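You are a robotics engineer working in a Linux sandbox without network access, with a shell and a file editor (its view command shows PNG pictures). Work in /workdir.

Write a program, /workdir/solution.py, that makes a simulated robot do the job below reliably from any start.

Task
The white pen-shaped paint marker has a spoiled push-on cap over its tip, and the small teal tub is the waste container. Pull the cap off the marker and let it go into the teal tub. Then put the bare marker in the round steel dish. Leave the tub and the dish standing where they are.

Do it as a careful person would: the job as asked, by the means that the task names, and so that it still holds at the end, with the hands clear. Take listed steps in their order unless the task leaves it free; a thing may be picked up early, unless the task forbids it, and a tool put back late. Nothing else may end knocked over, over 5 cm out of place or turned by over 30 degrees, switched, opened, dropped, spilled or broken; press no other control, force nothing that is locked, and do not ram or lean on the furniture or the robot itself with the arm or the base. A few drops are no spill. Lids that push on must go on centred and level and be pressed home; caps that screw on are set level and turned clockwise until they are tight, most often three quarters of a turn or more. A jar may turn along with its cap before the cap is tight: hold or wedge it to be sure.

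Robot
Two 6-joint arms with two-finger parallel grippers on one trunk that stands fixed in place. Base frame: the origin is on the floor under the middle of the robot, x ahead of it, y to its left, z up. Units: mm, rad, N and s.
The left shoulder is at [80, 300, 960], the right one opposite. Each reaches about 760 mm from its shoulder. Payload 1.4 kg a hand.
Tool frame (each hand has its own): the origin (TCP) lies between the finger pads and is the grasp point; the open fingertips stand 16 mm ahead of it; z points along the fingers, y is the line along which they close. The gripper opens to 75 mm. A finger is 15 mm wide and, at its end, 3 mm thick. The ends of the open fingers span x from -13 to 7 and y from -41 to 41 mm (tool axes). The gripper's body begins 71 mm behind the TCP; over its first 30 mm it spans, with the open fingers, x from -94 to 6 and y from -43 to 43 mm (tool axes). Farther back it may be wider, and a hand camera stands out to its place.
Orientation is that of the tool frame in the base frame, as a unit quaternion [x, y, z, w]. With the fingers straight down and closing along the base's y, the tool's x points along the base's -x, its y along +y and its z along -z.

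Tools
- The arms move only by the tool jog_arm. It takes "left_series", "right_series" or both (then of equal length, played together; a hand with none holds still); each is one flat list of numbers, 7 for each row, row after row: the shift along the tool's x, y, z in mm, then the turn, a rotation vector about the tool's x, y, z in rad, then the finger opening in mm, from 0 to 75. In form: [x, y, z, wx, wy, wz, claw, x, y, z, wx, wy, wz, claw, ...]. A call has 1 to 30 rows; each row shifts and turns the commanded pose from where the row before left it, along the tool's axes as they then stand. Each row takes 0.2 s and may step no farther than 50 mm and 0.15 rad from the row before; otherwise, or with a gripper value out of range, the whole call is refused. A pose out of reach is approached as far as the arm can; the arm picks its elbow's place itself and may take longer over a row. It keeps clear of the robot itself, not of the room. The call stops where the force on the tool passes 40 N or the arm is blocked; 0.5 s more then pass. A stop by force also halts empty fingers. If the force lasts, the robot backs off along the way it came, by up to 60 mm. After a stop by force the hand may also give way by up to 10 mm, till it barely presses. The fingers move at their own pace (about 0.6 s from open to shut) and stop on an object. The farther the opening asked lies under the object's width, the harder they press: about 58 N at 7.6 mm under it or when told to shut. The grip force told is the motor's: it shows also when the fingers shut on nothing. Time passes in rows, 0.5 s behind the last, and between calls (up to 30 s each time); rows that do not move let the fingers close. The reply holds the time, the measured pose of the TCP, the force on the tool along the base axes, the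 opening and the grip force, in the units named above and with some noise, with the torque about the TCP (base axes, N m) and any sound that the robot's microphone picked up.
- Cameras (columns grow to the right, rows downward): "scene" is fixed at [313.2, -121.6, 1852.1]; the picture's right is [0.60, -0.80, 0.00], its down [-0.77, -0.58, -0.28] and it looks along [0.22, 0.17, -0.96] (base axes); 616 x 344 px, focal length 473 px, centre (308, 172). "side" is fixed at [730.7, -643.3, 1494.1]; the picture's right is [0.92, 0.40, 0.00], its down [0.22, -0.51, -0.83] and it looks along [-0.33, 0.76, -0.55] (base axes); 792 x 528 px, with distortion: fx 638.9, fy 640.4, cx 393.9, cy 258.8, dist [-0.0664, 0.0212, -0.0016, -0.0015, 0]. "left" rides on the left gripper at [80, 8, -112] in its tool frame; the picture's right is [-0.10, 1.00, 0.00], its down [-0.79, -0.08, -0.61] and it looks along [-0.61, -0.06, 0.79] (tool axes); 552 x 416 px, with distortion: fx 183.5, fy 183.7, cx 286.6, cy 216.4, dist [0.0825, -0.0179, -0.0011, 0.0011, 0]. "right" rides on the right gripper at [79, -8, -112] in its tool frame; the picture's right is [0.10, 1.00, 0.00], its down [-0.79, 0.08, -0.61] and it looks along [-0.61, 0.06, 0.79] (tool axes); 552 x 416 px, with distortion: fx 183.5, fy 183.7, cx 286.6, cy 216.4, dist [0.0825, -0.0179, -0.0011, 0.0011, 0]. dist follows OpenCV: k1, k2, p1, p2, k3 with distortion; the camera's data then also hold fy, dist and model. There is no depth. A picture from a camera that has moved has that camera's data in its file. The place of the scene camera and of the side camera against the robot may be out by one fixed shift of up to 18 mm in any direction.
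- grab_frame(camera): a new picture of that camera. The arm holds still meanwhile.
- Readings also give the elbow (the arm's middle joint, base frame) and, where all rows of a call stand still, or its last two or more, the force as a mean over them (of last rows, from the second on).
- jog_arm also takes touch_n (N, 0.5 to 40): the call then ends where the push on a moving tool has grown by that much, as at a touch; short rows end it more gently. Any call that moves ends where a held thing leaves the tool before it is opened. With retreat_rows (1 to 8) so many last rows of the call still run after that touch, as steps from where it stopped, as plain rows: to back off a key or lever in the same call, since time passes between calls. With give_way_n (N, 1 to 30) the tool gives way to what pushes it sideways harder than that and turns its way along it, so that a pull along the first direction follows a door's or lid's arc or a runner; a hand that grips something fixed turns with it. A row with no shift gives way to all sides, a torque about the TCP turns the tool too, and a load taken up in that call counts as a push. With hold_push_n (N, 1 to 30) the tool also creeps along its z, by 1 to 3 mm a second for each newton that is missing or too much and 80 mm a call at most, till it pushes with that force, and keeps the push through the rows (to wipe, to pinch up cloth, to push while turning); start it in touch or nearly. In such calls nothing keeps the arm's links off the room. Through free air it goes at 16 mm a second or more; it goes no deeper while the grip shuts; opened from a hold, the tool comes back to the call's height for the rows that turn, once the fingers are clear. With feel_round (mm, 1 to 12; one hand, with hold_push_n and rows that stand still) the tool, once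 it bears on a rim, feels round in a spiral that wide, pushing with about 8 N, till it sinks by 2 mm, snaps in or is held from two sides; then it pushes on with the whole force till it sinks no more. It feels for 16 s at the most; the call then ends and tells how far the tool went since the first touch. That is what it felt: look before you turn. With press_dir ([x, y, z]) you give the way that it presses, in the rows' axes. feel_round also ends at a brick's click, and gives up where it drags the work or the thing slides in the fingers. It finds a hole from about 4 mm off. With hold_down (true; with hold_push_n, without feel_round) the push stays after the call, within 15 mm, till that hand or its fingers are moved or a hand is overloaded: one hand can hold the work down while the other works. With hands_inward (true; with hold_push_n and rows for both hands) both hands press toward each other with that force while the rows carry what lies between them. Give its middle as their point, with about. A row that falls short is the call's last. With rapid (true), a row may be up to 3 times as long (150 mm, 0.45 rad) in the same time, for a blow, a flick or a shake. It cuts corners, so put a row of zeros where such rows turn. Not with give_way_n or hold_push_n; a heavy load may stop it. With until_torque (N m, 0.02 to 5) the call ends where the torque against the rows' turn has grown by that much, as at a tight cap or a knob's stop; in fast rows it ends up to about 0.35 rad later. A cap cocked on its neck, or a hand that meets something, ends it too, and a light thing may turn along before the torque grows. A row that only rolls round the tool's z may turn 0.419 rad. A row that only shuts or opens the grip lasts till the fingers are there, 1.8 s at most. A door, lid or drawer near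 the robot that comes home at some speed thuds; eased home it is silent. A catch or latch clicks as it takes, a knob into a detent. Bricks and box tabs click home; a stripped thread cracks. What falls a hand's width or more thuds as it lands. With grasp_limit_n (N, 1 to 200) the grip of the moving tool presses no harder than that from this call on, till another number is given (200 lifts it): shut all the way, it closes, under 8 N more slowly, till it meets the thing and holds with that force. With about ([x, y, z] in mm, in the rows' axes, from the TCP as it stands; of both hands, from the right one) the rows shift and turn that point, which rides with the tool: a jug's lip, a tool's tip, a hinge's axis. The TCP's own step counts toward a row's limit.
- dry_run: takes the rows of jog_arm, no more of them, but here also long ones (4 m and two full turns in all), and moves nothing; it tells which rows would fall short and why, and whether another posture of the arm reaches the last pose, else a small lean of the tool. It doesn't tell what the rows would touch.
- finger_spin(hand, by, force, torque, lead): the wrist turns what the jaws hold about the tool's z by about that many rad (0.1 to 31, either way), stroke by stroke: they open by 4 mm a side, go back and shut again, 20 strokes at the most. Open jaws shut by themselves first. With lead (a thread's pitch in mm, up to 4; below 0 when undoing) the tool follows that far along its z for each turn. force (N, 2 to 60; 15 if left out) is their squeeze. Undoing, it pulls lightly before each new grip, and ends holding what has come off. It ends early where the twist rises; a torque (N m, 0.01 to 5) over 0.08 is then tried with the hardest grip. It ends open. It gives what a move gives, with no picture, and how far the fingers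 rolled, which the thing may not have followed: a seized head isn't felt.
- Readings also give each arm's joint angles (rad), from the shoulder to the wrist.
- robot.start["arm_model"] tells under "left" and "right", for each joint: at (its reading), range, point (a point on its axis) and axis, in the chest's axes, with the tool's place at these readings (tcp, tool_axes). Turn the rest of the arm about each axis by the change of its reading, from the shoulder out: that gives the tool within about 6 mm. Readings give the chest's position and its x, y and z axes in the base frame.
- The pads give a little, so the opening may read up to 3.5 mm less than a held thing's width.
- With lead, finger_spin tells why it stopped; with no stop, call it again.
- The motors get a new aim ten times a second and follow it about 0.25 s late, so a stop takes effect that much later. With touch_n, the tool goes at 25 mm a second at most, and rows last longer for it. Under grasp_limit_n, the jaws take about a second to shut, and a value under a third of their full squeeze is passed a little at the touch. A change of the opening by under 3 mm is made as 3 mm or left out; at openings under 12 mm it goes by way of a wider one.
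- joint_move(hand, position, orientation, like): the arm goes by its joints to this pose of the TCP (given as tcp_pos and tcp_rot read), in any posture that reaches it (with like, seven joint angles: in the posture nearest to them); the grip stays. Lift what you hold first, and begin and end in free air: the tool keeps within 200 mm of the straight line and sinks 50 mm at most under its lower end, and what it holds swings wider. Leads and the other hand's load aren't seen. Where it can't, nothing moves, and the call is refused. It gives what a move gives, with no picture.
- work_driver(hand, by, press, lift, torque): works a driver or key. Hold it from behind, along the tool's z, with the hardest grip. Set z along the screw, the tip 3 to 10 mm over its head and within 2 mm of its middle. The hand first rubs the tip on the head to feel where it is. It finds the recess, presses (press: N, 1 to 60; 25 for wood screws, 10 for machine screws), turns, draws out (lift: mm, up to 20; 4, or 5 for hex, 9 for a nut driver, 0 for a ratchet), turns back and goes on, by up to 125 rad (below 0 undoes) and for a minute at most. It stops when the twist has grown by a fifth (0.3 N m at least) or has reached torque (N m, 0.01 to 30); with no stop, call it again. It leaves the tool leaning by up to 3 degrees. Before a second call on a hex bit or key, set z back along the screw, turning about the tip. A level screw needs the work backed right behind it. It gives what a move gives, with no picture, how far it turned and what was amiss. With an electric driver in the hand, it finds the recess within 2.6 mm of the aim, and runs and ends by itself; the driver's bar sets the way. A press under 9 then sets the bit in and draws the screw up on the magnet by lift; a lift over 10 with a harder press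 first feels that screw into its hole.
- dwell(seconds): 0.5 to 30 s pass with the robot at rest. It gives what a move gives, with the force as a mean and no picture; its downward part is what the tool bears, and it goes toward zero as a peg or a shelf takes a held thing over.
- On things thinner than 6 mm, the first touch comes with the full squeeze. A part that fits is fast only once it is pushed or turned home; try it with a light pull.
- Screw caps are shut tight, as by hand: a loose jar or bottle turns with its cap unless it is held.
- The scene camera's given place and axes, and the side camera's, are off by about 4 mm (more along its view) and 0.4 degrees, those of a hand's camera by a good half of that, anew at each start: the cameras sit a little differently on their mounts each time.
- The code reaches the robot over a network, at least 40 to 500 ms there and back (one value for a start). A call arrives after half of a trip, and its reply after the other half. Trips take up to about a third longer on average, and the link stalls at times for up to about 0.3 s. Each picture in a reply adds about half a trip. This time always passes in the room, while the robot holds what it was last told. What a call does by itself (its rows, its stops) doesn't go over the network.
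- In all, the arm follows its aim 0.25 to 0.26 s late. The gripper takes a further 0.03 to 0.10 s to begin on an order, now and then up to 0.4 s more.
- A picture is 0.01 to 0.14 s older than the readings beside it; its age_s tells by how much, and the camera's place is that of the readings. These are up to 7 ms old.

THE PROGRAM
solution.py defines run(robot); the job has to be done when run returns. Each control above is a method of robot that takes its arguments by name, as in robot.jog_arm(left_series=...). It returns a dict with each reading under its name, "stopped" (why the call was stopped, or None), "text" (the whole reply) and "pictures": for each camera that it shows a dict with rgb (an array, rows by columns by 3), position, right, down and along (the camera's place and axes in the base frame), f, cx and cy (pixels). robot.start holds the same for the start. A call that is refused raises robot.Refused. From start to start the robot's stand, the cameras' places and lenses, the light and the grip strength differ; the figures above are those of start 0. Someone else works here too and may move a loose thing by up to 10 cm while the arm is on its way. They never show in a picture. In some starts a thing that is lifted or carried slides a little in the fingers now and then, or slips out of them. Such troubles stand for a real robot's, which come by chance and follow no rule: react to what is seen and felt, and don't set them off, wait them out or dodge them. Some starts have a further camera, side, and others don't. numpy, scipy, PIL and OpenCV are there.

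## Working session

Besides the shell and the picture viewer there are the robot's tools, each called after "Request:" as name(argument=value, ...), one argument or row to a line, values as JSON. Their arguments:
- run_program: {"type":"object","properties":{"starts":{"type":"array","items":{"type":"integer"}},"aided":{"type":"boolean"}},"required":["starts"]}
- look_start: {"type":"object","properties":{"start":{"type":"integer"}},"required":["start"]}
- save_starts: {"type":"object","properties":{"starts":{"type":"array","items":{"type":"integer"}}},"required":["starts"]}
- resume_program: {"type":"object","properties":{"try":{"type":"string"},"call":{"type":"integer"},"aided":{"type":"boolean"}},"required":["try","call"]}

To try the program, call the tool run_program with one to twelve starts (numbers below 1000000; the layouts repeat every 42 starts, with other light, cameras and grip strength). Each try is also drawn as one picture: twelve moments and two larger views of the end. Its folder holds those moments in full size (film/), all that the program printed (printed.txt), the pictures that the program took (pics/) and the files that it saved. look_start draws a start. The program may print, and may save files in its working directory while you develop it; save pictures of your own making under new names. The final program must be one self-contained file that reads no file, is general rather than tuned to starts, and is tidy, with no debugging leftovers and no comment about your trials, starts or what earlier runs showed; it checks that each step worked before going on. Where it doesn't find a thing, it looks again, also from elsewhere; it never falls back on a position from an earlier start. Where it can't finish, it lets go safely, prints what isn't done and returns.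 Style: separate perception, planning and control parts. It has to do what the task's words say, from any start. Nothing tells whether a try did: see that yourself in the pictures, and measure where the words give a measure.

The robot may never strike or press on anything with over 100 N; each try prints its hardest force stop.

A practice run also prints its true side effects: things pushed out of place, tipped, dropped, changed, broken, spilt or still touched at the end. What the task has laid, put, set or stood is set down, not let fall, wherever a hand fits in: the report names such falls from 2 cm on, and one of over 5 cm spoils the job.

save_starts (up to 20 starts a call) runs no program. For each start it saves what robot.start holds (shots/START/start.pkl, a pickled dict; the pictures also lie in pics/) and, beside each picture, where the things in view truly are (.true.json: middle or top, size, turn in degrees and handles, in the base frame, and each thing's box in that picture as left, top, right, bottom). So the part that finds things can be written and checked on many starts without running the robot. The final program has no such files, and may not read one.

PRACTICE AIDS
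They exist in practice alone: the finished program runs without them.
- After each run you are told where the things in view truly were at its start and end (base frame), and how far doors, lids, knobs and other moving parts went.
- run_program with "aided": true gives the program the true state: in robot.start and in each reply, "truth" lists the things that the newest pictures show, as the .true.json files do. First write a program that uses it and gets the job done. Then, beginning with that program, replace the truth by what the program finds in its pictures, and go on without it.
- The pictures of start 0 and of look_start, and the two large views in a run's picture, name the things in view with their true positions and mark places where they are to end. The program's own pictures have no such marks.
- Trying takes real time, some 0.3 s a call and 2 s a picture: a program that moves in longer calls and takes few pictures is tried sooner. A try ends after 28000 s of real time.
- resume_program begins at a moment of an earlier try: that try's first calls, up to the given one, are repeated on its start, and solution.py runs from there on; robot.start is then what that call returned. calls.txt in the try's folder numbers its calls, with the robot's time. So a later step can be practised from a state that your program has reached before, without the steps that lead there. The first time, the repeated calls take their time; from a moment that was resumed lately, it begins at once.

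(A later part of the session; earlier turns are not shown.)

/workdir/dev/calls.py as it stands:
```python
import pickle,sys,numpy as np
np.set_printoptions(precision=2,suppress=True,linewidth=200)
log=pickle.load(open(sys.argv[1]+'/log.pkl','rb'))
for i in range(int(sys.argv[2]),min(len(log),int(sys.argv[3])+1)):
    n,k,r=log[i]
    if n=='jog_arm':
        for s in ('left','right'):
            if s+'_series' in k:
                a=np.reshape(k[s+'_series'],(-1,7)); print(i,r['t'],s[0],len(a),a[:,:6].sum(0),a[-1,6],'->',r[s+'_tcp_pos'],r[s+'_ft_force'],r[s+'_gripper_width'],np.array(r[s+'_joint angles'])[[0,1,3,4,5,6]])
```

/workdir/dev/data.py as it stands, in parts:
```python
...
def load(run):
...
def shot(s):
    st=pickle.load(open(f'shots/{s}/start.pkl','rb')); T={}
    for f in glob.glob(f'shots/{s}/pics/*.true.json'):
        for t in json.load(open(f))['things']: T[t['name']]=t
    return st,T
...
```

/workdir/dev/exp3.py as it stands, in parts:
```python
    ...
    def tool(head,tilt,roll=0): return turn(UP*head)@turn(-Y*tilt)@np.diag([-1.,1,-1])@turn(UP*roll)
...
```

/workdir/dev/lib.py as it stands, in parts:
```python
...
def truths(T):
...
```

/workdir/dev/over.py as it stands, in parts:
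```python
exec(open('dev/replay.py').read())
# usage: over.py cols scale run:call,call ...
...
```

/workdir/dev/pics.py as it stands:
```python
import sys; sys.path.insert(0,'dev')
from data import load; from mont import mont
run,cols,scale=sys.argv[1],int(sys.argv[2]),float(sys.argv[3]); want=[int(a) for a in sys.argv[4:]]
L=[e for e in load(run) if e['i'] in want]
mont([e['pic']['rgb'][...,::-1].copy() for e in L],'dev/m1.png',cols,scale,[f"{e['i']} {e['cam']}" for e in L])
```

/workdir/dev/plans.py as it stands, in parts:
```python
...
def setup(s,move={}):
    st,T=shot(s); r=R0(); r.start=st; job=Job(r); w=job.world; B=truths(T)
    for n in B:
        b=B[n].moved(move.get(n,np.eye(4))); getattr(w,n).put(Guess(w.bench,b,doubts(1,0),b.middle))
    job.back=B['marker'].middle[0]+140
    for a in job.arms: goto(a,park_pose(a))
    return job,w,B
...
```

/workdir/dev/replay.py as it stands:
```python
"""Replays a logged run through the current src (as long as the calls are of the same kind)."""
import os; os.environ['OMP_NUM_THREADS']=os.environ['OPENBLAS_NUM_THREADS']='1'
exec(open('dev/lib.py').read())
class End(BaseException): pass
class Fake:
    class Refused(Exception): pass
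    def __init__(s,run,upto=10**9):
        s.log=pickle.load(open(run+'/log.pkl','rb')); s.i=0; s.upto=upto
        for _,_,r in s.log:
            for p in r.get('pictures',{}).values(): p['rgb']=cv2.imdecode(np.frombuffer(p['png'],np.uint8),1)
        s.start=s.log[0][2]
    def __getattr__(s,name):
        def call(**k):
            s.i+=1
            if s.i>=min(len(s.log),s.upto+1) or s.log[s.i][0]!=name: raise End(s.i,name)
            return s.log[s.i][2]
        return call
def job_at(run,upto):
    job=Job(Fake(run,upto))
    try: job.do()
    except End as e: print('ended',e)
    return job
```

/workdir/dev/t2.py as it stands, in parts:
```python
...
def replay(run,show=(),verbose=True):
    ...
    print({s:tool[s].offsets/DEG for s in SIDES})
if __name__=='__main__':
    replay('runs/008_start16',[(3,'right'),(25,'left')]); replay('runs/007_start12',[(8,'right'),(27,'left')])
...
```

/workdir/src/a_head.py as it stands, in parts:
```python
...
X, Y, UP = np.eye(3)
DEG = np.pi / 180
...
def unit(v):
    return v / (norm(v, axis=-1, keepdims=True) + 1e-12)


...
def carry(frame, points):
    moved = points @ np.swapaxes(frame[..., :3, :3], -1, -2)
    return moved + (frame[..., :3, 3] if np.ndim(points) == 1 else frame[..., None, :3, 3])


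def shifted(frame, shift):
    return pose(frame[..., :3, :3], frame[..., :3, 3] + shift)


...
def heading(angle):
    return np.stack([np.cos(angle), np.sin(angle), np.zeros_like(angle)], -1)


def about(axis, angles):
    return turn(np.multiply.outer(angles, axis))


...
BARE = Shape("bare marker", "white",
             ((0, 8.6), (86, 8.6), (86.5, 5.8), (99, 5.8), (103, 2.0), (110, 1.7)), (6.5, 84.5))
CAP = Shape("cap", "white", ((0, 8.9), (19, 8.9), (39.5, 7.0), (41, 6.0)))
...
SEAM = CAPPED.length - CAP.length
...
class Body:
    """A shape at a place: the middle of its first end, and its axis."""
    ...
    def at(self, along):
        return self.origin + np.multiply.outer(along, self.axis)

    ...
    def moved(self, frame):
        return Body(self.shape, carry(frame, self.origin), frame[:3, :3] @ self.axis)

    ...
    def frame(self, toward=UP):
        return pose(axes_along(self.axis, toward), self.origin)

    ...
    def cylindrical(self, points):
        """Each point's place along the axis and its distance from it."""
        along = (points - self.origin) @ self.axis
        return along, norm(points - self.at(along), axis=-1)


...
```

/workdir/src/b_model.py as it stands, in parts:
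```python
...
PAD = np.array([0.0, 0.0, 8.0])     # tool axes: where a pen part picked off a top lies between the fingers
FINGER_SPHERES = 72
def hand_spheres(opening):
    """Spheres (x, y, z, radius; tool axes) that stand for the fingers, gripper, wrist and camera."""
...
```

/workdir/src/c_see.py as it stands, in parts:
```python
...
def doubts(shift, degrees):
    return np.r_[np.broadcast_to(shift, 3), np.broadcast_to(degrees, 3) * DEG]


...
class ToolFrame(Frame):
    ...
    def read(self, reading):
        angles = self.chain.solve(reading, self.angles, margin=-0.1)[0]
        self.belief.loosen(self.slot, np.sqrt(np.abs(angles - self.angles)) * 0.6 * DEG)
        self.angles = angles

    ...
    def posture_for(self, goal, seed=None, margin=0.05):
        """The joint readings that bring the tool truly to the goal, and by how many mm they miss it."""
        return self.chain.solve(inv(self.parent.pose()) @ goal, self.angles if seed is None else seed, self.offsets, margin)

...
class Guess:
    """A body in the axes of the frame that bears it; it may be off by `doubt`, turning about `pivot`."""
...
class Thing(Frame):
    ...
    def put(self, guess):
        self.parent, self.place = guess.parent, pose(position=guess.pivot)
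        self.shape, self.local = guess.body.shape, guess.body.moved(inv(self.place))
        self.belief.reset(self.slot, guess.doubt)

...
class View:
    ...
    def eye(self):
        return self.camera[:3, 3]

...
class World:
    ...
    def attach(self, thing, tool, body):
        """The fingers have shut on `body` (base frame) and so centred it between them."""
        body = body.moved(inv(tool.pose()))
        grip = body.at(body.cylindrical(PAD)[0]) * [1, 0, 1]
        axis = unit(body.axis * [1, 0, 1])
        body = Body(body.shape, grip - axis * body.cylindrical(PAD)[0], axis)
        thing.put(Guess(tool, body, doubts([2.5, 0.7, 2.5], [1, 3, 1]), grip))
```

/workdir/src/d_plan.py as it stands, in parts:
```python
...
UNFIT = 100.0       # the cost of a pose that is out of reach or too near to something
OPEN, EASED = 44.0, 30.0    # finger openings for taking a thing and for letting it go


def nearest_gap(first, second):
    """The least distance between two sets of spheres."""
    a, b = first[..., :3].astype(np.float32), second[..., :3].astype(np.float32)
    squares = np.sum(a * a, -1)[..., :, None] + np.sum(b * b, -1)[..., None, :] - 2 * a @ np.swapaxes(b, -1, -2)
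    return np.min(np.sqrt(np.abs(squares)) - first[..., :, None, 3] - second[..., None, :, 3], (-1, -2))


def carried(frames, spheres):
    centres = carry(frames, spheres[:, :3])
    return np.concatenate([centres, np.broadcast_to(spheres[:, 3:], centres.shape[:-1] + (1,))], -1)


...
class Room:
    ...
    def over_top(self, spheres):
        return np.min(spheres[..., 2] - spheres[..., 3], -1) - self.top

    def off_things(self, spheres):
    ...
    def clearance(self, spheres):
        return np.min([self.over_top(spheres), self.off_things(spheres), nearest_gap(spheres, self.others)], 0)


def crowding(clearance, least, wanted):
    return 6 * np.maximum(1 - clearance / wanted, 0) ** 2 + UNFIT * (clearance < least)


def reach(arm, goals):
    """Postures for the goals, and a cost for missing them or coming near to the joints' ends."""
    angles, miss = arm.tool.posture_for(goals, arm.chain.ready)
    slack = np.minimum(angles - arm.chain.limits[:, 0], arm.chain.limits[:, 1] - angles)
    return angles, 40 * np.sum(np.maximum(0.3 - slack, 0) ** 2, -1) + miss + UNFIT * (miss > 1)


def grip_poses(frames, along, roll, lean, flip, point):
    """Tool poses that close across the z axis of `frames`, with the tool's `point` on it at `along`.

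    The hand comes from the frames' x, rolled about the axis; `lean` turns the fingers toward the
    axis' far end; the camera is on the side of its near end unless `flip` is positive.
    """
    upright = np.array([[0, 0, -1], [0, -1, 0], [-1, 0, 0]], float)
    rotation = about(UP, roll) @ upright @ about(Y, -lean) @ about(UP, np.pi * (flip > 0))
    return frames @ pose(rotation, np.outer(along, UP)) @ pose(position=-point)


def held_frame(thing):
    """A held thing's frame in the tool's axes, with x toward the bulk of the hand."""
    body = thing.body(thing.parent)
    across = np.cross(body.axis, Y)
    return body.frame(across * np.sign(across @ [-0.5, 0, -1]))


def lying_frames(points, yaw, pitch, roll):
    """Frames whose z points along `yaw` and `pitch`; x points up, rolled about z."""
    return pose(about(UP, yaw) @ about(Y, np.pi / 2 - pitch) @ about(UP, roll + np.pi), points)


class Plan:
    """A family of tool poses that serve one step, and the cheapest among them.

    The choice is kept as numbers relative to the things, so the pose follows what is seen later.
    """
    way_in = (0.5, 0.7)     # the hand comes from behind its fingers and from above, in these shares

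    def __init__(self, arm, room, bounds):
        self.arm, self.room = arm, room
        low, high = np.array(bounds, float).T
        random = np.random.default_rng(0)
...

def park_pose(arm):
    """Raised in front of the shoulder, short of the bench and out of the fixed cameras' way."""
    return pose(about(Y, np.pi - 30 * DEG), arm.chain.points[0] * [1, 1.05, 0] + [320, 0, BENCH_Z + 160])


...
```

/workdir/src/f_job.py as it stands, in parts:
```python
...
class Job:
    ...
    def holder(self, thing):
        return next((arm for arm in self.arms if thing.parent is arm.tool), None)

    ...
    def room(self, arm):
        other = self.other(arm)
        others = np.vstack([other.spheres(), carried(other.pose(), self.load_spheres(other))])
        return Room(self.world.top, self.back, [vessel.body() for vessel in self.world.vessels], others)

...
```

View /workdir/start0/pics/000_side.png

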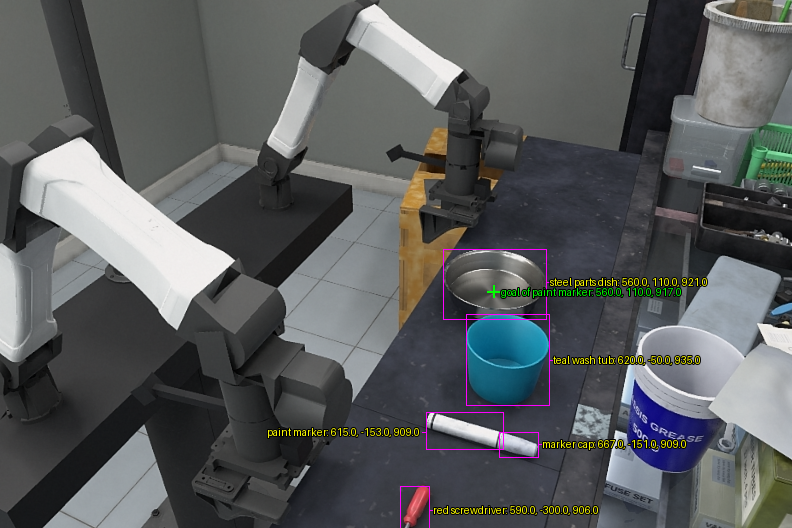

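```bash
cd /workdir && cat runs/013_start3/out.txt | cut -c1-200 | tail -8; python dev/calls.py runs/013_start3 8 16; grep -h "STEP uncap" -B2 runs/013_start*/out.txt | cut -c1-170; cat > dev/reach.py <<'E'
exec(open('dev/plans.py').read().split("if __name__")[0])
job,w,B=setup(0); L,R=job.arms
print(R.chain.limits, R.chain.points)
for lean in (0,15,25,35,45,55):
    s=''
    for d in (520,560,580,600,620,640,660,680):
        g=grip_poses(lying_frames(np.array([[80.+d,-300,915]]),np.zeros(1),np.zeros(1),np.zeros(1)),np.zeros(1),np.zeros(1),np.array([lean*DEG]),-np.ones(1),PAD)
        a,m=R.tool.posture_for(g,R.chain.ready); s+=' %d:%.2f%s'%(d,a[0,2],'!' if m[0]>1 else ' ')
    print(lean,s)
E
python dev/reach.py
```

```text
 4 ri: tub 0.98/0.5/1, dish 0.64/1.0/2, mk 0.61/0.4/0 [ 712. -204.  906.]e[-3. -1. -3.]
STEP pick call 4 t 5.5
PLAN Pick right 2.1 40 -0.01 0.78 -0.67
 6 sc: tub 0.96/1.0/0, dish 0.98/1.0/1, mk 0.90/1.0/0 [ 712. -204.  907.]e[-3. -1. -2.]
 7 ri: tub 0.98/0.8/4, dish 0.53/0.5/1!, mk 0.98/1.0/3 [ 712. -207.  906.]e[-3. -4. -3.]
 9 ri: mk* 0.98/1.0/2, tub 1.00/0.9/1, dish 0.89/0.3/1, mk 1.00/1.0/4 [ 711. -208.  907.]e[-4. -5. -2.]
  TEXT 11 ['stops so far: 1, the hardest at 40 N', 'stopped in row 1 (right hand): the force on the tool passed its limit at 40 N (the readings are from after the stop); the commanded pose is now the 
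Setback: a move was stopped: stopped in row 1 (right hand): the force on the tool passed its limit at 40 N (the readings are from after the stop); the commanded pose is now the measured one
8 21.1 r 7 [-40.31  24.46  40.91  -0.04  -0.23   0.03] 44.0 -> [677.0, -202.0, 968.3] [-6.1, -0.5, -1.8] 43.9 [0.17 0.98 0.59 0.78 1.66 0.15]
10 23.3 r 4 [16.71 -2.64 33.13  0.   -0.01  0.01] 44.0 -> [691.2, -201.3, 938.2] [3.4, -0.2, 1.5] 43.9 [0.17 1.02 0.65 0.66 1.67 0.16]
11 24.6 r 1 [ 4.31 -2.06  1.79 -0.    0.01 -0.  ] 44.0 -> [689.9, -201.4, 921.8] [0.2, 0.2, 0.4] 43.9 [0.17 1.02 0.71 0.62 1.67 0.15]
  grip right 0 16.2 [ 641. -257.  916.]
 16 ri: tub 1.00/1.0/3, dish 0.87/0.2/0!, mk 0.99/0.7/2 [ 618. -258.  953.]e[-20.  -2.   1.]h44@56
STEP uncap call 16 t 31.1
--
  grip right 0 16.2 [ 659. -206.  916.]
 17 ri: tub 1.00/1.0/1, dish 0.77/0.3/0!, mk 0.89/0.7/1 [ 636. -209.  960.]e[-2. -3.  2.]h45@57
STEP uncap call 17 t 28.0
--
  grip right 0 16.2 [ 687. -203.  916.]
 20 ri: tub 1.00/1.0/0, dish 0.88/0.3/1, mk 0.86/0.7/3 [ 684. -207.  958.]e[-5.  1.  2.]h45@36
STEP uncap call 20 t 32.2
--
  grip right 0 16.3 [ 648. -205.  915.]
 18 ri: tub 1.00/1.0/1, dish 0.90/0.3/1!, mk 1.00/0.7/1 [ 627. -208.  958.]e[-12.  -0.   2.]h44@55
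STEP uncap call 18 t 27.2
--
  grip right 0 16.3 [ 658. -201.  913.]
 18 ri: tub 1.00/1.0/0, dish 0.80/0.3/0!, mk 1.00/0.7/1 [ 635. -204.  953.]e[-2.  2. -0.]h45@56
STEP uncap call 18 t 30.5
[[-2.58  3.02]
 [-1.54  2.06]
 [ 0.34  3.05]
 [-1.54  1.54]
 [ 0.03  3.11]
 [-2.06  2.06]] [[  59.9 -300.1  919.1]
 [  79.9 -300.2  960. ]
 [ 199.3 -300.7 1195.5]
 [ 441.2 -301.8 1123.9]
 [ 479.6 -302.  1049.4]
 [ 439.6 -301.7 1014.6]]
0  520:0.39! 560:0.39! 580:0.39! 600:0.39! 620:0.39! 640:0.39! 660:0.39! 680:0.39!
15  520:0.39! 560:0.39! 580:0.39! 600:0.39! 620:0.39! 640:0.39! 660:0.39! 680:0.39!
25  520:0.80  560:0.39! 580:0.39! 600:0.39! 620:0.39! 640:0.39! 660:0.39! 680:0.39!
35  520:1.24  560:0.89  580:0.60  600:0.39! 620:0.39! 640:0.39! 660:0.39! 680:0.39!
45  520:1.55  560:1.30  580:1.14  600:0.96  620:0.70  640:0.39! 660:0.39! 680:0.39!
55  520:1.80  560:1.58  580:1.46  600:1.32  620:1.17  640:0.99  660:0.74  680:0.39!
```

```bash
cd /workdir && mkdir -p old/v13 && cp src/*.py old/v13/ && python - <<'E'
import re
s=open('src/d_plan.py').read()
head=s[:s.index('def reach(arm, goals):')]
tail=s[s.index('def park_pose(arm):'):]
mid='''def reach(arm, goals):
    """Postures for the goals, and a cost for missing them, stretching the elbow or nearing a joint's end."""
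    angles, miss = arm.tool.posture_for(goals, arm.chain.ready)
    slack = np.minimum(angles - arm.chain.limits[:, 0], arm.chain.limits[:, 1] - angles)
    strain = 40 * np.sum(np.maximum(0.3 - slack, 0) ** 2, -1) + 8 * np.maximum(0.75 - slack[..., 2], 0) ** 2
    return angles, strain + miss + UNFIT * (miss > 1)


def hand_poses(places, yaw, tilt, spin, point):
    """Tool poses with the tool's `point` at `places`; the fingers tilt from straight down toward `yaw`."""
    return pose(about(UP, yaw) @ about(Y, np.pi - tilt) @ about(UP, spin), places) @ pose(position=-point)


def grip_poses(frames, along, roll, twist, lean, point):
    """Tool poses that close across the z axis of `frames`, with the tool's `point` on it at `along`.

    The hand comes from the frames' x, rolled about the axis.  `lean` lowers the camera toward the
    axis: toward its near end, or with a `twist` of half a turn toward its far end.
    """
    upright = np.array([[0, 0, -1], [0, -1, 0], [-1, 0, 0]], float)
    rotation = about(X, twist) @ about(UP, roll) @ upright @ about(Y, -lean)
    return frames @ pose(rotation, np.outer(along, UP)) @ pose(position=-point)


def held_frame(thing):
    """A held thing's frame in the tool's axes, with x toward the bulk of the hand."""
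    body = thing.body(thing.parent)
    across = np.cross(body.axis, Y)
    return body.frame(across * np.sign(across @ [-0.5, 0, -1]))


def bearing(arm, place):
    """The direction from the arm's shoulder to a place."""
    return np.arctan2(*(place - arm.chain.points[0])[1::-1])


class Plan:
    """A family of tool poses that serve one step, and the cheapest among them.

    The choice is kept as numbers relative to the things, so the pose follows what is seen later.
    """
    way_in = (0.5, 0.7)     # the hand comes from behind its fingers and from above, in these shares

    def __init__(self, arm, room, bounds):
        self.arm, self.room = arm, room
        low, high = np.array(bounds, float).T
        random = np.random.default_rng()
        choices = random.uniform(low, high, (40 * len(low) ** 2, len(low)))
        for scatter in np.geomspace(0.15, 0.012, len(low) + 1):
            costs = self.costs(*choices.T)
            best = choices[np.argsort(costs)[:25]]
            children = np.repeat(best, 16, 0) + scatter * (high - low) * random.standard_normal((400, len(low)))
            choices = np.vstack([best, np.clip(children, low, high)])
        self.choice, self.cost = best[0], costs.min()

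    @property
    def possible(self):
        return self.cost < UNFIT

    def backed(self, poses, distance):
        return shifted(poses, distance * (self.way_in[1] * UP - self.way_in[0] * poses[..., :3, 2]))

    def pose(self, distance=0.0):
        """The chosen pose, or the one so far before it on the way in."""
        return self.backed(self.poses(*self.choice[:, None])[0], distance)

    def poses(self, *choice):
        raise NotImplementedError

    def costs(self, *choice):
        raise NotImplementedError


class Pick(Plan):
    """Takes a pen part from where it lies; the fingers may square it up as they close.

    With `by_end`, the grip leaves the rest of the stretch free for the other hand.
    """

    def __init__(self, arm, room, thing, by_end):
        self.thing, self.by_end = thing, by_end
        self.stretch = (12, 22) if thing.shape is CAP else BARREL
        super().__init__(arm, room, [self.stretch, (-30 * DEG, 30 * DEG), (-50 * DEG, 230 * DEG), (-30 * DEG, 55 * DEG)])

    @staticmethod
    def skew(twist):
        return np.arcsin(np.abs(np.sin(twist)))

    def openings(self, twist):
        return np.minimum(OPEN + 0.8 * self.skew(twist) / DEG, 75)

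    def poses(self, along, roll, twist, lean):
        return grip_poses(self.thing.body().frame(), along, roll, twist, lean, PAD)

    def costs(self, along, roll, twist, lean):
        poses = self.poses(along, roll, twist, lean)
        angles, cost = reach(self.arm, poses)
        spheres = self.arm.spheres(angles, OPEN)
        spheres[:, :FINGER_SPHERES, 3] += (self.openings(twist)[:, None] - OPEN) / 2
        cost += reach(self.arm, self.backed(poses, 50))[1] / 2
        cost += crowding(self.room.over_top(spheres[:, FINGER_SPHERES:]), 5, 25)
        cost += crowding(self.room.off_things(spheres), 3, 25) + crowding(nearest_gap(spheres, self.room.others), 15, 40)
        wanted = np.where(np.cos(twist) > 0, *self.stretch) if self.by_end else np.mean(self.stretch)
        cost += np.abs(along - wanted) / 6 + np.abs(lean - GRIP_LEAN) / (12 * DEG)
        return cost + np.abs(roll) / (4 * DEG) + self.skew(twist) / (5 * DEG) + UNFIT * (self.skew(twist) > 50 * DEG)


class Meet(Plan):
    """Holds the marker out so that `arm` can take its cap or its barrel.

    Afterwards the hands can draw apart along it if `pulling`, else the holder can back off.
    """
    way_in = (1.0, 0.0)
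    POINT = np.array([-2.0, 0.0, 4.0])

    def __init__(self, arm, room, holder, thing, by_cap, pulling):
        self.holder, self.thing, self.by_cap, self.pulling = holder, thing, by_cap, pulling
        toward = bearing(holder, np.array([room.back - 200, 0, 0]))
        stretch, leans = ((102, 106), (-50 * DEG, 50 * DEG)) if by_cap else (BARREL, (GRIP_LEAN - 0.05, GRIP_LEAN + 0.05))
        super().__init__(arm, room, [(room.back - 300, room.back - 140), (-200, 200), (room.top + 70, room.top + 220),
                                     (toward - 1.2, toward + 1.2), (10 * DEG, 110 * DEG), (-2, 2),
                                     stretch, (-np.pi, np.pi), (-1, 1), leans])

    def giving(self, x, y, z, yaw, tilt, spin):
        return hand_poses(np.column_stack([x, y, z]), yaw, tilt, spin, self.thing.body(self.holder.tool).middle)

    def holder_pose(self):
        return self.giving(*self.choice[:6, None])[0]

    def taking(self, giving, along, roll, flip, lean):
        return grip_poses(giving @ held_frame(self.thing), along, roll, np.pi * (flip > 0), lean, self.POINT)

    def poses(self, *choice):
        return self.taking(self.holder.pose(), *choice[6:])

    def costs(self, *choice):
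        giving = self.giving(*choice[:6])
        taking = self.taking(giving, *choice[6:])
        body = self.thing.body(self.holder.tool)
        pen, axis = carried(giving, body.spheres()), giving[:, :3, :3] @ body.axis
        apart = 45 * self.pulling * (1 if self.by_cap else -1) * axis
        leaving = shifted(giving, -apart) if self.pulling else self.backed(giving, 60)
        cost, hands = 0.0, []
        for arm, poses, opening in ((self.holder, giving, 17 if self.pulling else EASED), (self.arm, taking, OPEN),
                                    (self.holder, leaving, 17), (self.arm, shifted(taking, apart) if self.pulling
                                                                 else self.backed(taking, 60), OPEN)):
            angles, strain = reach(arm, poses)
            hands.append(arm.spheres(angles, opening))
            cost += strain + crowding(np.minimum(self.room.over_top(hands[-1]), self.room.off_things(hands[-1])), 15, 45)
        fingers, bulk = slice(FINGER_SPHERES), slice(FINGER_SPHERES, None)
        cost += crowding(nearest_gap(hands[0][:, fingers], hands[1][:, fingers]), 3, 14)
        cost += crowding(np.min([nearest_gap(hands[0][:, bulk], hands[1]), nearest_gap(hands[0], hands[1][:, bulk]),
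                                 nearest_gap(hands[2], hands[3][:, bulk])], 0), 12, 50)
        cost += crowding(nearest_gap(pen, hands[1][:, bulk]), 8, 20)
        cost += crowding(np.minimum(self.room.over_top(pen), self.room.off_things(pen)), 25, 60)
        middle = np.column_stack(choice[:3])
        sight = unit(middle - (self.backed(taking, 40) @ self.arm.camera.place)[:, :3, 3])
        cost += 4 * np.sum(sight * axis, 1) ** 2 + 4 * (1 + sight[:, 2])
        for vessel in self.room.vessels:
            cost += np.clip(vessel.shape.radius + 40 - vessel.cylindrical(middle)[1], 0, 60) / 20
        cost += 0 if self.by_cap else np.abs(choice[6] - BARE.length / 2) / 12
        return cost + (middle[:, 2] - self.room.top) / 30 + ((self.room.back - 190 - middle[:, 0]) / 40) ** 2


class Drop(Plan):
    """Holds the cap low over the middle of the tub, with the fingers so that it falls clear of them."""
    way_in = (0.5, 0.8)

    def __init__(self, arm, room, tub, cap):
        self.tub, self.cap = tub, cap.body(arm.tool)
        toward = bearing(arm, tub.body().origin)
        super().__init__(arm, room, [(-22, 22), (-22, 22), (40, 160), (toward - 0.9, toward + 0.9), (0, 95 * DEG), (-2, 2)])

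    def poses(self, x, y, z, yaw, tilt, spin):
        return hand_poses(self.tub.body().origin + np.column_stack([x, y, z]), yaw, tilt, spin, self.cap.middle)

    def costs(self, x, y, z, *turns):
        poses = self.poses(x, y, z, *turns)
        angles, cost = reach(self.arm, poses)
        spheres = np.concatenate([self.arm.spheres(angles, EASED), carried(poses, self.cap.spheres())], 1)
        slant = np.abs(poses[:, 2, 1])
        cost += crowding(self.room.clearance(spheres), 10, 30) + 8 * slant ** 2 + UNFIT * (slant > 0.8)
        return cost + z / 15 + np.hypot(x, y) ** 2 / 100 + UNFIT * (np.hypot(x, y) > 22)


class Lay(Plan):
    """Brings a held pen part down to a place, as low as the opened fingers allow.

    `floor` gives that place as it is now believed; the thing may lie up to `leeway` mm beside it.
    """
    way_in = (0.25, 1.0)

    def __init__(self, arm, room, thing, floor, leeway):
        self.thing, self.floor, self.leeway = thing, floor, leeway
        super().__init__(arm, room, [(-np.pi, np.pi), (-0.9, 0.9), (-1.0, 1.0), (-leeway / 2, leeway / 2), (-leeway, leeway)])

    def poses(self, yaw, pitch, roll, ahead, aside):
        body, floor = self.thing.body(self.arm.tool), self.floor()
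        places = floor + ahead[:, None] * heading(yaw) + aside[:, None] * heading(yaw + np.pi / 2)
        lying = pose(about(UP, yaw) @ about(Y, np.pi / 2 - pitch) @ about(UP, roll + np.pi), places)
        poses = lying @ pose(position=-UP * body.shape.length / 2) @ inv(held_frame(self.thing))
        low = carried(poses, np.vstack([hand_spheres(EASED)[:FINGER_SPHERES], body.spheres()]))
        return shifted(poses, np.outer(floor[2] - np.min(low[..., 2] - low[..., 3], 1), UP))

    def falls(self, poses):
        body = self.thing.body(self.arm.tool)
        return carry(poses, body.middle)[..., 2] - body.shape.radius - self.floor()[2]

    def costs(self, yaw, pitch, roll, ahead, aside):
        poses = self.poses(yaw, pitch, roll, ahead, aside)
        angles, cost = reach(self.arm, poses)
        spheres = self.arm.spheres(angles, EASED)
        cost += reach(self.arm, self.backed(poses, 40))[1] / 2
        cost += crowding(self.room.over_top(spheres[:, FINGER_SPHERES:]), 6, 25)
        cost += crowding(self.room.off_things(spheres), 5, 25) + crowding(nearest_gap(spheres, self.room.others), 15, 40)
        cost += crowding(self.room.off_things(carried(poses, self.thing.body(self.arm.tool).spheres())), 0, 5)
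        falls = self.falls(poses)
        return cost + falls / 3 + UNFIT * (falls > 18) + (9 * ahead ** 2 + 2 * aside ** 2) / self.leeway ** 2


class Wait(Plan):
    """Keeps a held thing low over the bench, near `place`."""

    def __init__(self, arm, room, thing, place):
        self.body, self.place = thing.body(arm.tool), place
        super().__init__(arm, room, [(-60, 60), (-60, 60), (0, 120), (-0.8, 0.8), (0, 80 * DEG), (-0.8, 0.8)])

    def poses(self, x, y, z, yaw, tilt, spin):
        return hand_poses(self.place + np.column_stack([x, y, z]), yaw, tilt, spin, self.body.middle)

    def costs(self, x, y, z, yaw, tilt, spin):
        poses = self.poses(x, y, z, yaw, tilt, spin)
        angles, cost = reach(self.arm, poses)
        spheres = np.concatenate([self.arm.spheres(angles, 17), carried(poses, self.body.spheres())], 1)
        return cost + crowding(self.room.clearance(spheres), 30, 60) + (np.hypot(x, y) + z) / 30 + yaw ** 2 + spin ** 2


'''
head=head.replace('''OPEN, EASED = 44.0, 30.0    # finger openings for taking a thing and for letting it go
''','''OPEN, EASED = 44.0, 30.0    # finger openings for taking a thing and for letting it go
BARREL = (16.0, 68.0)       # the stretch of the marker where its barrel can be gripped
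GRIP_LEAN = 45 * DEG        # lets a hand reach far and still bring the marker down level
''')
open('src/d_plan.py','w').write(head+mid+tail)
E
cat > dev/plans.py <<'E'
exec(open('dev/replay.py').read())
np.set_printoptions(precision=2)
class R0: pass
def setup(s,move={}):
    st,T=shot(s); r=R0(); r.start=st; job=Job(r); w=job.world; B=truths(T)
    for n in B:
        b=B[n].moved(move.get(n,np.eye(4))); getattr(w,n).put(Guess(w.bench,b,doubts(1,0),b.middle))
    job.back=w.back=B['tub'].middle[0]+140
    for a in job.arms: goto(a,park_pose(a))
    return job,w,B
def goto(a,g): a.tool.angles=a.tool.posture_for(g,a.chain.ready)[0]; a.width=a.opening=20
def show(p,t): print('  ',type(p).__name__,p.arm.side,'%.1f'%p.cost,p.choice,'q',p.arm.tool.posture_for(p.pose(),p.arm.chain.ready)[0] if not isinstance(p,Meet) else '','%.1fs'%(time.time()-t)); return p
def gaps(L,R):
    a,b=L.spheres(),R.spheres(); return '%.0f %.0f'%(nearest_gap(a[:72],b[:72]),min(nearest_gap(a[72:],b),nearest_gap(a,b[72:])))
if __name__=='__main__':
    s=int(sys.argv[1]); job,w,B=setup(s); L,R=job.arms; print(s,B['marker'].middle)
    t=time.time(); p=show(Pick(R,job.room(R),w.marker,True),t); goto(R,p.pose()); w.attach(w.marker,R.tool,w.marker.body())
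    t=time.time(); p=show(Meet(L,job.room(L),R,w.marker,False,False),t); goto(R,p.holder_pose()); goto(L,p.pose()); print('      qR',R.tool.angles,'qL',L.tool.angles,gaps(L,R),w.marker.body().axis)
    w.attach(w.marker,L.tool,w.marker.body()); goto(R,park_pose(R))
    t=time.time(); p=show(Meet(R,job.room(R),L,w.marker,True,True),t); goto(L,p.holder_pose()); goto(R,p.pose()); print('      qR',R.tool.angles,'qL',L.tool.angles,gaps(L,R),w.marker.body().axis)
    b=w.marker.body(); w.attach(w.marker,L.tool,Body(BARE,b.origin,b.axis)); w.attach(w.cap,R.tool,Body(CAP,b.at(SEAM),b.axis)); w.loose.append(w.cap)
    t=time.time(); p=show(Wait(L,job.room(L),w.marker,np.array([job.back-150,B['dish'].origin[1]+245,950])),t); goto(L,p.pose())
    t=time.time(); p=show(Drop(R,job.room(R),w.tub,w.cap),t); goto(R,park_pose(R))
    t=time.time(); p=show(Lay(L,job.room(L),w.marker,lambda:w.dish.body().at(14),15),t); print('      fall',p.falls(p.pose()))
E
nproc; for s in 0 1 2 3 4; do python dev/plans.py $s > /tmp/p$s.txt 2>&1 & done; wait; cat /tmp/p[0-4].txt
```

```text
2
0 [ 623.99 -152.69  908.7 ]
   Pick right 0.4 [16.   -0.01  0.01  0.74] q [0.32 0.56 1.5  0.36 1.76 0.2 ] 2.8s
   Meet left 9.5 [ 550.09 -190.61  996.03    1.21    1.09   -0.02   53.53    1.22    0.66    0.81] q  22.2s
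      qR [-0.13  0.51  1.39  0.83  0.53 -1.13] qL [ 0.79  0.88  1.03  0.15  1.31 -1.73] 20 51 [0.32 0.88 0.34]
   Meet right 9.3 [ 565.99  200.   1021.42   -1.11    1.52   -1.87  104.25   -3.05   -0.91   -0.38] q  24.1s
      qR [ 0.89  0.83  1.05  0.03  1.57 -1.44] qL [-0.14  0.71  1.65 -0.62  0.32  1.71] 13 28 [-0.91  0.34  0.24]
   Wait left 0.6 [ 0.37 -0.32 14.72  0.06  0.9  -0.01] q [-0.11  0.48  1.51  0.26  1.53 -0.02] 4.2s
   Drop right 5.8 [ 2.29  1.33 80.27  0.29  0.91  0.02] q [0.45 0.74 1.05 0.45 1.7  0.12] 3.8s
   Lay left 1.6 [ 3.08 -0.04 -0.    0.38 -0.45] q [0.43 0.5  1.59 0.24 1.84 0.25] 4.3s
      fall 4.698610163859485
1 [ 673.99 -152.69  908.7 ]
   Pick right 0.3 [16.    0.   -0.    0.73] q [0.29 0.77 1.15 0.51 1.74 0.19] 2.9s
   Meet left 11.2 [ 594.43 -157.18 1027.32    0.99    1.37    2.     54.08   -3.14   -0.7     0.74] q  22.5s
      qR [-0.07  0.44  1.8  -0.28  0.55  1.66] qL [0.62 0.87 1.   0.1  1.42 1.77] 12 36 [ 0.89  0.12 -0.44]
   Meet right 3.9 [ 608.78 -190.7   997.62   -0.84    1.38    1.7   104.2    -1.07   -0.49   -0.2 ] q  23.4s
      qR [-0.05  0.64  1.16  0.85  1.2   1.74] qL [ 0.76  1.    1.06 -0.29  1.49 -1.72] 30 48 [-0.12 -0.97 -0.22]
   Wait left 0.7 [-0.33  0.66 12.18 -0.02  0.83 -0.02] q [-0.12  0.74  1.07  0.51  1.47 -0.07] 4.3s
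   Drop right 6.2 [ 2.94  1.09 85.09  0.28  1.07  0.  ] q [0.42 0.84 0.98 0.26 1.69 0.07] 3.7s
   Lay left 1.7 [-0.54  0.06  0.   -0.21  0.62] q [ 0.29  0.7   1.25  0.42  1.4  -0.18] 4.0s
      fall 4.9439840318244705
2 [ 673.99 -252.69  908.7 ]
   Pick right 0.4 [16.   -0.01  0.    0.72] q [0.09 0.69 1.28 0.45 1.61 0.03] 2.9s
   Meet left 9.6 [618.67 129.46 991.31   1.07   1.19   1.96  55.37  -3.07  -0.57   0.77] q  22.1s
      qR [0.5  0.87 1.07 0.08 1.05 1.73] qL [ 0.07  0.58  1.65 -0.18  0.93  1.67] 11 33 [ 0.85  0.11 -0.52]
   Meet right 5.3 [ 585.98 -199.94 1013.27   -0.98    1.39    1.67  104.28   -1.22   -0.74   -0.38] q  23.5s
      qR [-0.12  0.62  1.14  1.01  1.04  1.75] qL [ 0.76  0.93  1.14 -0.32  1.35 -1.71] 28 65 [-0.22 -0.96 -0.19]
   Wait left 0.6 [ 0.12 -0.18 13.17 -0.06  0.86  0.06] q [ 0.08  0.72  1.11  0.46  1.59 -0.04] 4.7s
   Drop right 6.0 [ 0.15 -0.   84.09  0.44  1.    0.  ] q [ 0.19  0.73  1.1   0.32  1.37 -0.13] 3.8s
   Lay left 1.8 [-0.45  0.07 -0.   -0.87  2.32] q [0.49 0.83 1.04 0.43 1.6  0.03] 4.2s
      fall 4.732671255187938
3 [ 723.99 -202.69  908.7 ]
   Pick right 1.5 [16.12  0.05  0.01  0.77] q [0.16 0.91 0.91 0.54 1.61 0.11] 3.4s
   Meet left 11.4 [ 621.7   -58.29 1004.42    1.2     1.11   -0.22   55.34    1.09    0.32    0.78] q  22.2s
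      qR [ 0.15  0.72  1.09  0.55  0.68 -0.88] qL [ 0.55  0.73  1.31 -0.02  1.22 -1.78] 22 39 [0.2  0.93 0.31]
   Meet right 8.3 [ 649.34  182.78 1011.24   -0.85    1.56   -1.72  104.96   -3.14   -0.69   -0.32] q  23.4s
      qR [ 0.65  1.01  0.98 -0.27  1.03 -1.57] qL [-0.07  0.88  1.43 -0.73  0.64  1.71] 14 31 [-0.99  0.07  0.12]
   Wait left 1.1 [-2.9  -0.67 13.2   0.04  0.95 -0.4 ] q [-0.03  0.85  0.96  0.38  1.58  0.41] 4.6s
   Drop right 6.5 [ 0.7  -1.01 92.99  0.3   1.25  0.01] q [ 0.29  0.86  1.04 -0.01  1.56  0.  ] 3.8s
   Lay left 3.3 [ 2.85 -0.08  0.02  2.47  4.31] q [0.4  0.95 0.85 0.49 1.64 0.09] 4.3s
      fall 5.060418495337331
4 [ 673.99 -202.69  908.7 ]
   Pick right 0.5 [16.    0.01  0.01  0.78] q [0.19 0.67 1.34 0.35 1.67 0.11] 3.4s
   Meet left 10.4 [590.39 186.26 998.     1.     1.15   1.94  54.94  -3.02  -0.5    0.77] q  22.3s
      qR [0.64 0.87 1.01 0.14 1.24 1.78] qL [-0.07  0.48  1.73 -0.07  0.8   1.54] 11 32 [ 0.85  0.09 -0.52]
   Meet right 5.1 [ 594.63 -200.   1016.9    -0.93    1.61    1.75  105.9    -1.33   -0.83   -0.43] q  23.4s
      qR [-0.12  0.65  1.07  0.99  1.06  1.66] qL [ 0.76  1.02  1.18 -0.67  1.39 -1.74] 30 72 [-0.16 -0.98 -0.1 ]
   Wait left 0.7 [ 0.54 -0.77 14.14  0.06  0.86  0.02] q [0.01 0.71 1.12 0.46 1.62 0.02] 4.5s
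   Drop right 6.0 [-1.15  0.78 84.68  0.39  1.02  0.02] q [ 0.3   0.76  1.06  0.3   1.49 -0.03] 3.8s
   Lay left 1.6 [-0.29  0.07 -0.   -0.02  0.96] q [0.43 0.74 1.2  0.37 1.68 0.1 ] 4.2s
      fall 4.795428377552298
```

```bash
cd /workdir && cat dev/data.py | head -20; python - <<'E'
import sys; sys.path.insert(0,'dev')
from data import load
for r in ('runs/010_start0','runs/011_start16','runs/012_start16'):
    print(r,[(e['i'],e['cam'][:2]) for e in load(r)][-14:])
import pickle
log=pickle.load(open('runs/013_start14/log.pkl','rb')); print({k:v for k,v in log[30][2].items() if k in('heard','stopped')}, list(log[30][2]))
E
```

```text
import pickle,json,glob,cv2,numpy as np
def load(run):
    log=pickle.load(open(run+'/log.pkl','rb')); last=log[0][2]; out=[]
    for i,(name,k,r) in enumerate(log):
        if 'right_tcp_pos' in r: last=r
        for c,p in r.get('pictures',{}).items():
            if 'png' in p:
                p=dict(p); p['rgb']=cv2.imdecode(np.frombuffer(p['png'],np.uint8),1)
                out.append(dict(i=i,cam=c,pic=p,state=last,truth={t['name']:t for t in r.get('truth',[])},start=log[0][2]))
    return out
def shot(s):
    st=pickle.load(open(f'shots/{s}/start.pkl','rb')); T={}
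    for f in glob.glob(f'shots/{s}/pics/*.true.json'):
        for t in json.load(open(f))['things']: T[t['name']]=t
    return st,T
def proj(p,X):
    d=np.array(X)-p['position']; return np.array([d@p['right'],d@p['down']])/(d@p['along'])*p['f']+[p['cx'],p['cy']], p['f']/(d@p['along'])
runs/010_start0 [(34, 'sc'), (35, 'si'), (38, 'le'), (40, 'le'), (42, 'le'), (44, 'le'), (47, 'ri'), (50, 'ri'), (52, 'ri'), (54, 'ri'), (56, 'ri'), (58, 'ri'), (60, 'sc'), (61, 'si')]
runs/011_start16 [(0, 'ri'), (0, 'le'), (0, 'si'), (3, 'le'), (4, 'ri'), (6, 'sc'), (7, 'ri'), (11, 'ri'), (14, 'ri'), (19, 'ri'), (20, 'sc'), (21, 'si'), (22, 'le'), (23, 'ri')]
runs/012_start16 [(6, 'sc'), (7, 'ri'), (9, 'ri'), (12, 'ri'), (17, 'ri'), (19, 'ri'), (21, 'le'), (23, 'le'), (25, 'le'), (35, 'le'), (36, 'sc'), (37, 'si'), (38, 'le'), (39, 'ri')]
{'stopped': None, 'heard': 'pop'} ['stopped', 'text', 't', 'left_tcp_pos', 'left_tcp_rot', 'left_ft_force', 'left_wrist_torque', 'left_gripper_width', 'left_grip_force', 'left_joint angles', 'left_elbow', 'right_tcp_pos', 'right_tcp_rot', 'right_ft_force', 'right_wrist_torque', 'right_gripper_width', 'right_grip_force', 'right_joint angles', 'right_elbow', "left joints allow a turn about the tool's z of", "right joints allow a turn about the tool's z of", 'chest position', 'chest axes', 'heard', 'truth', 'pictures']
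```

```bash
cd /workdir && python dev/pics.py runs/010_start0 3 0.8 42 44 56 58 60 61
```

```text
(no output)
```

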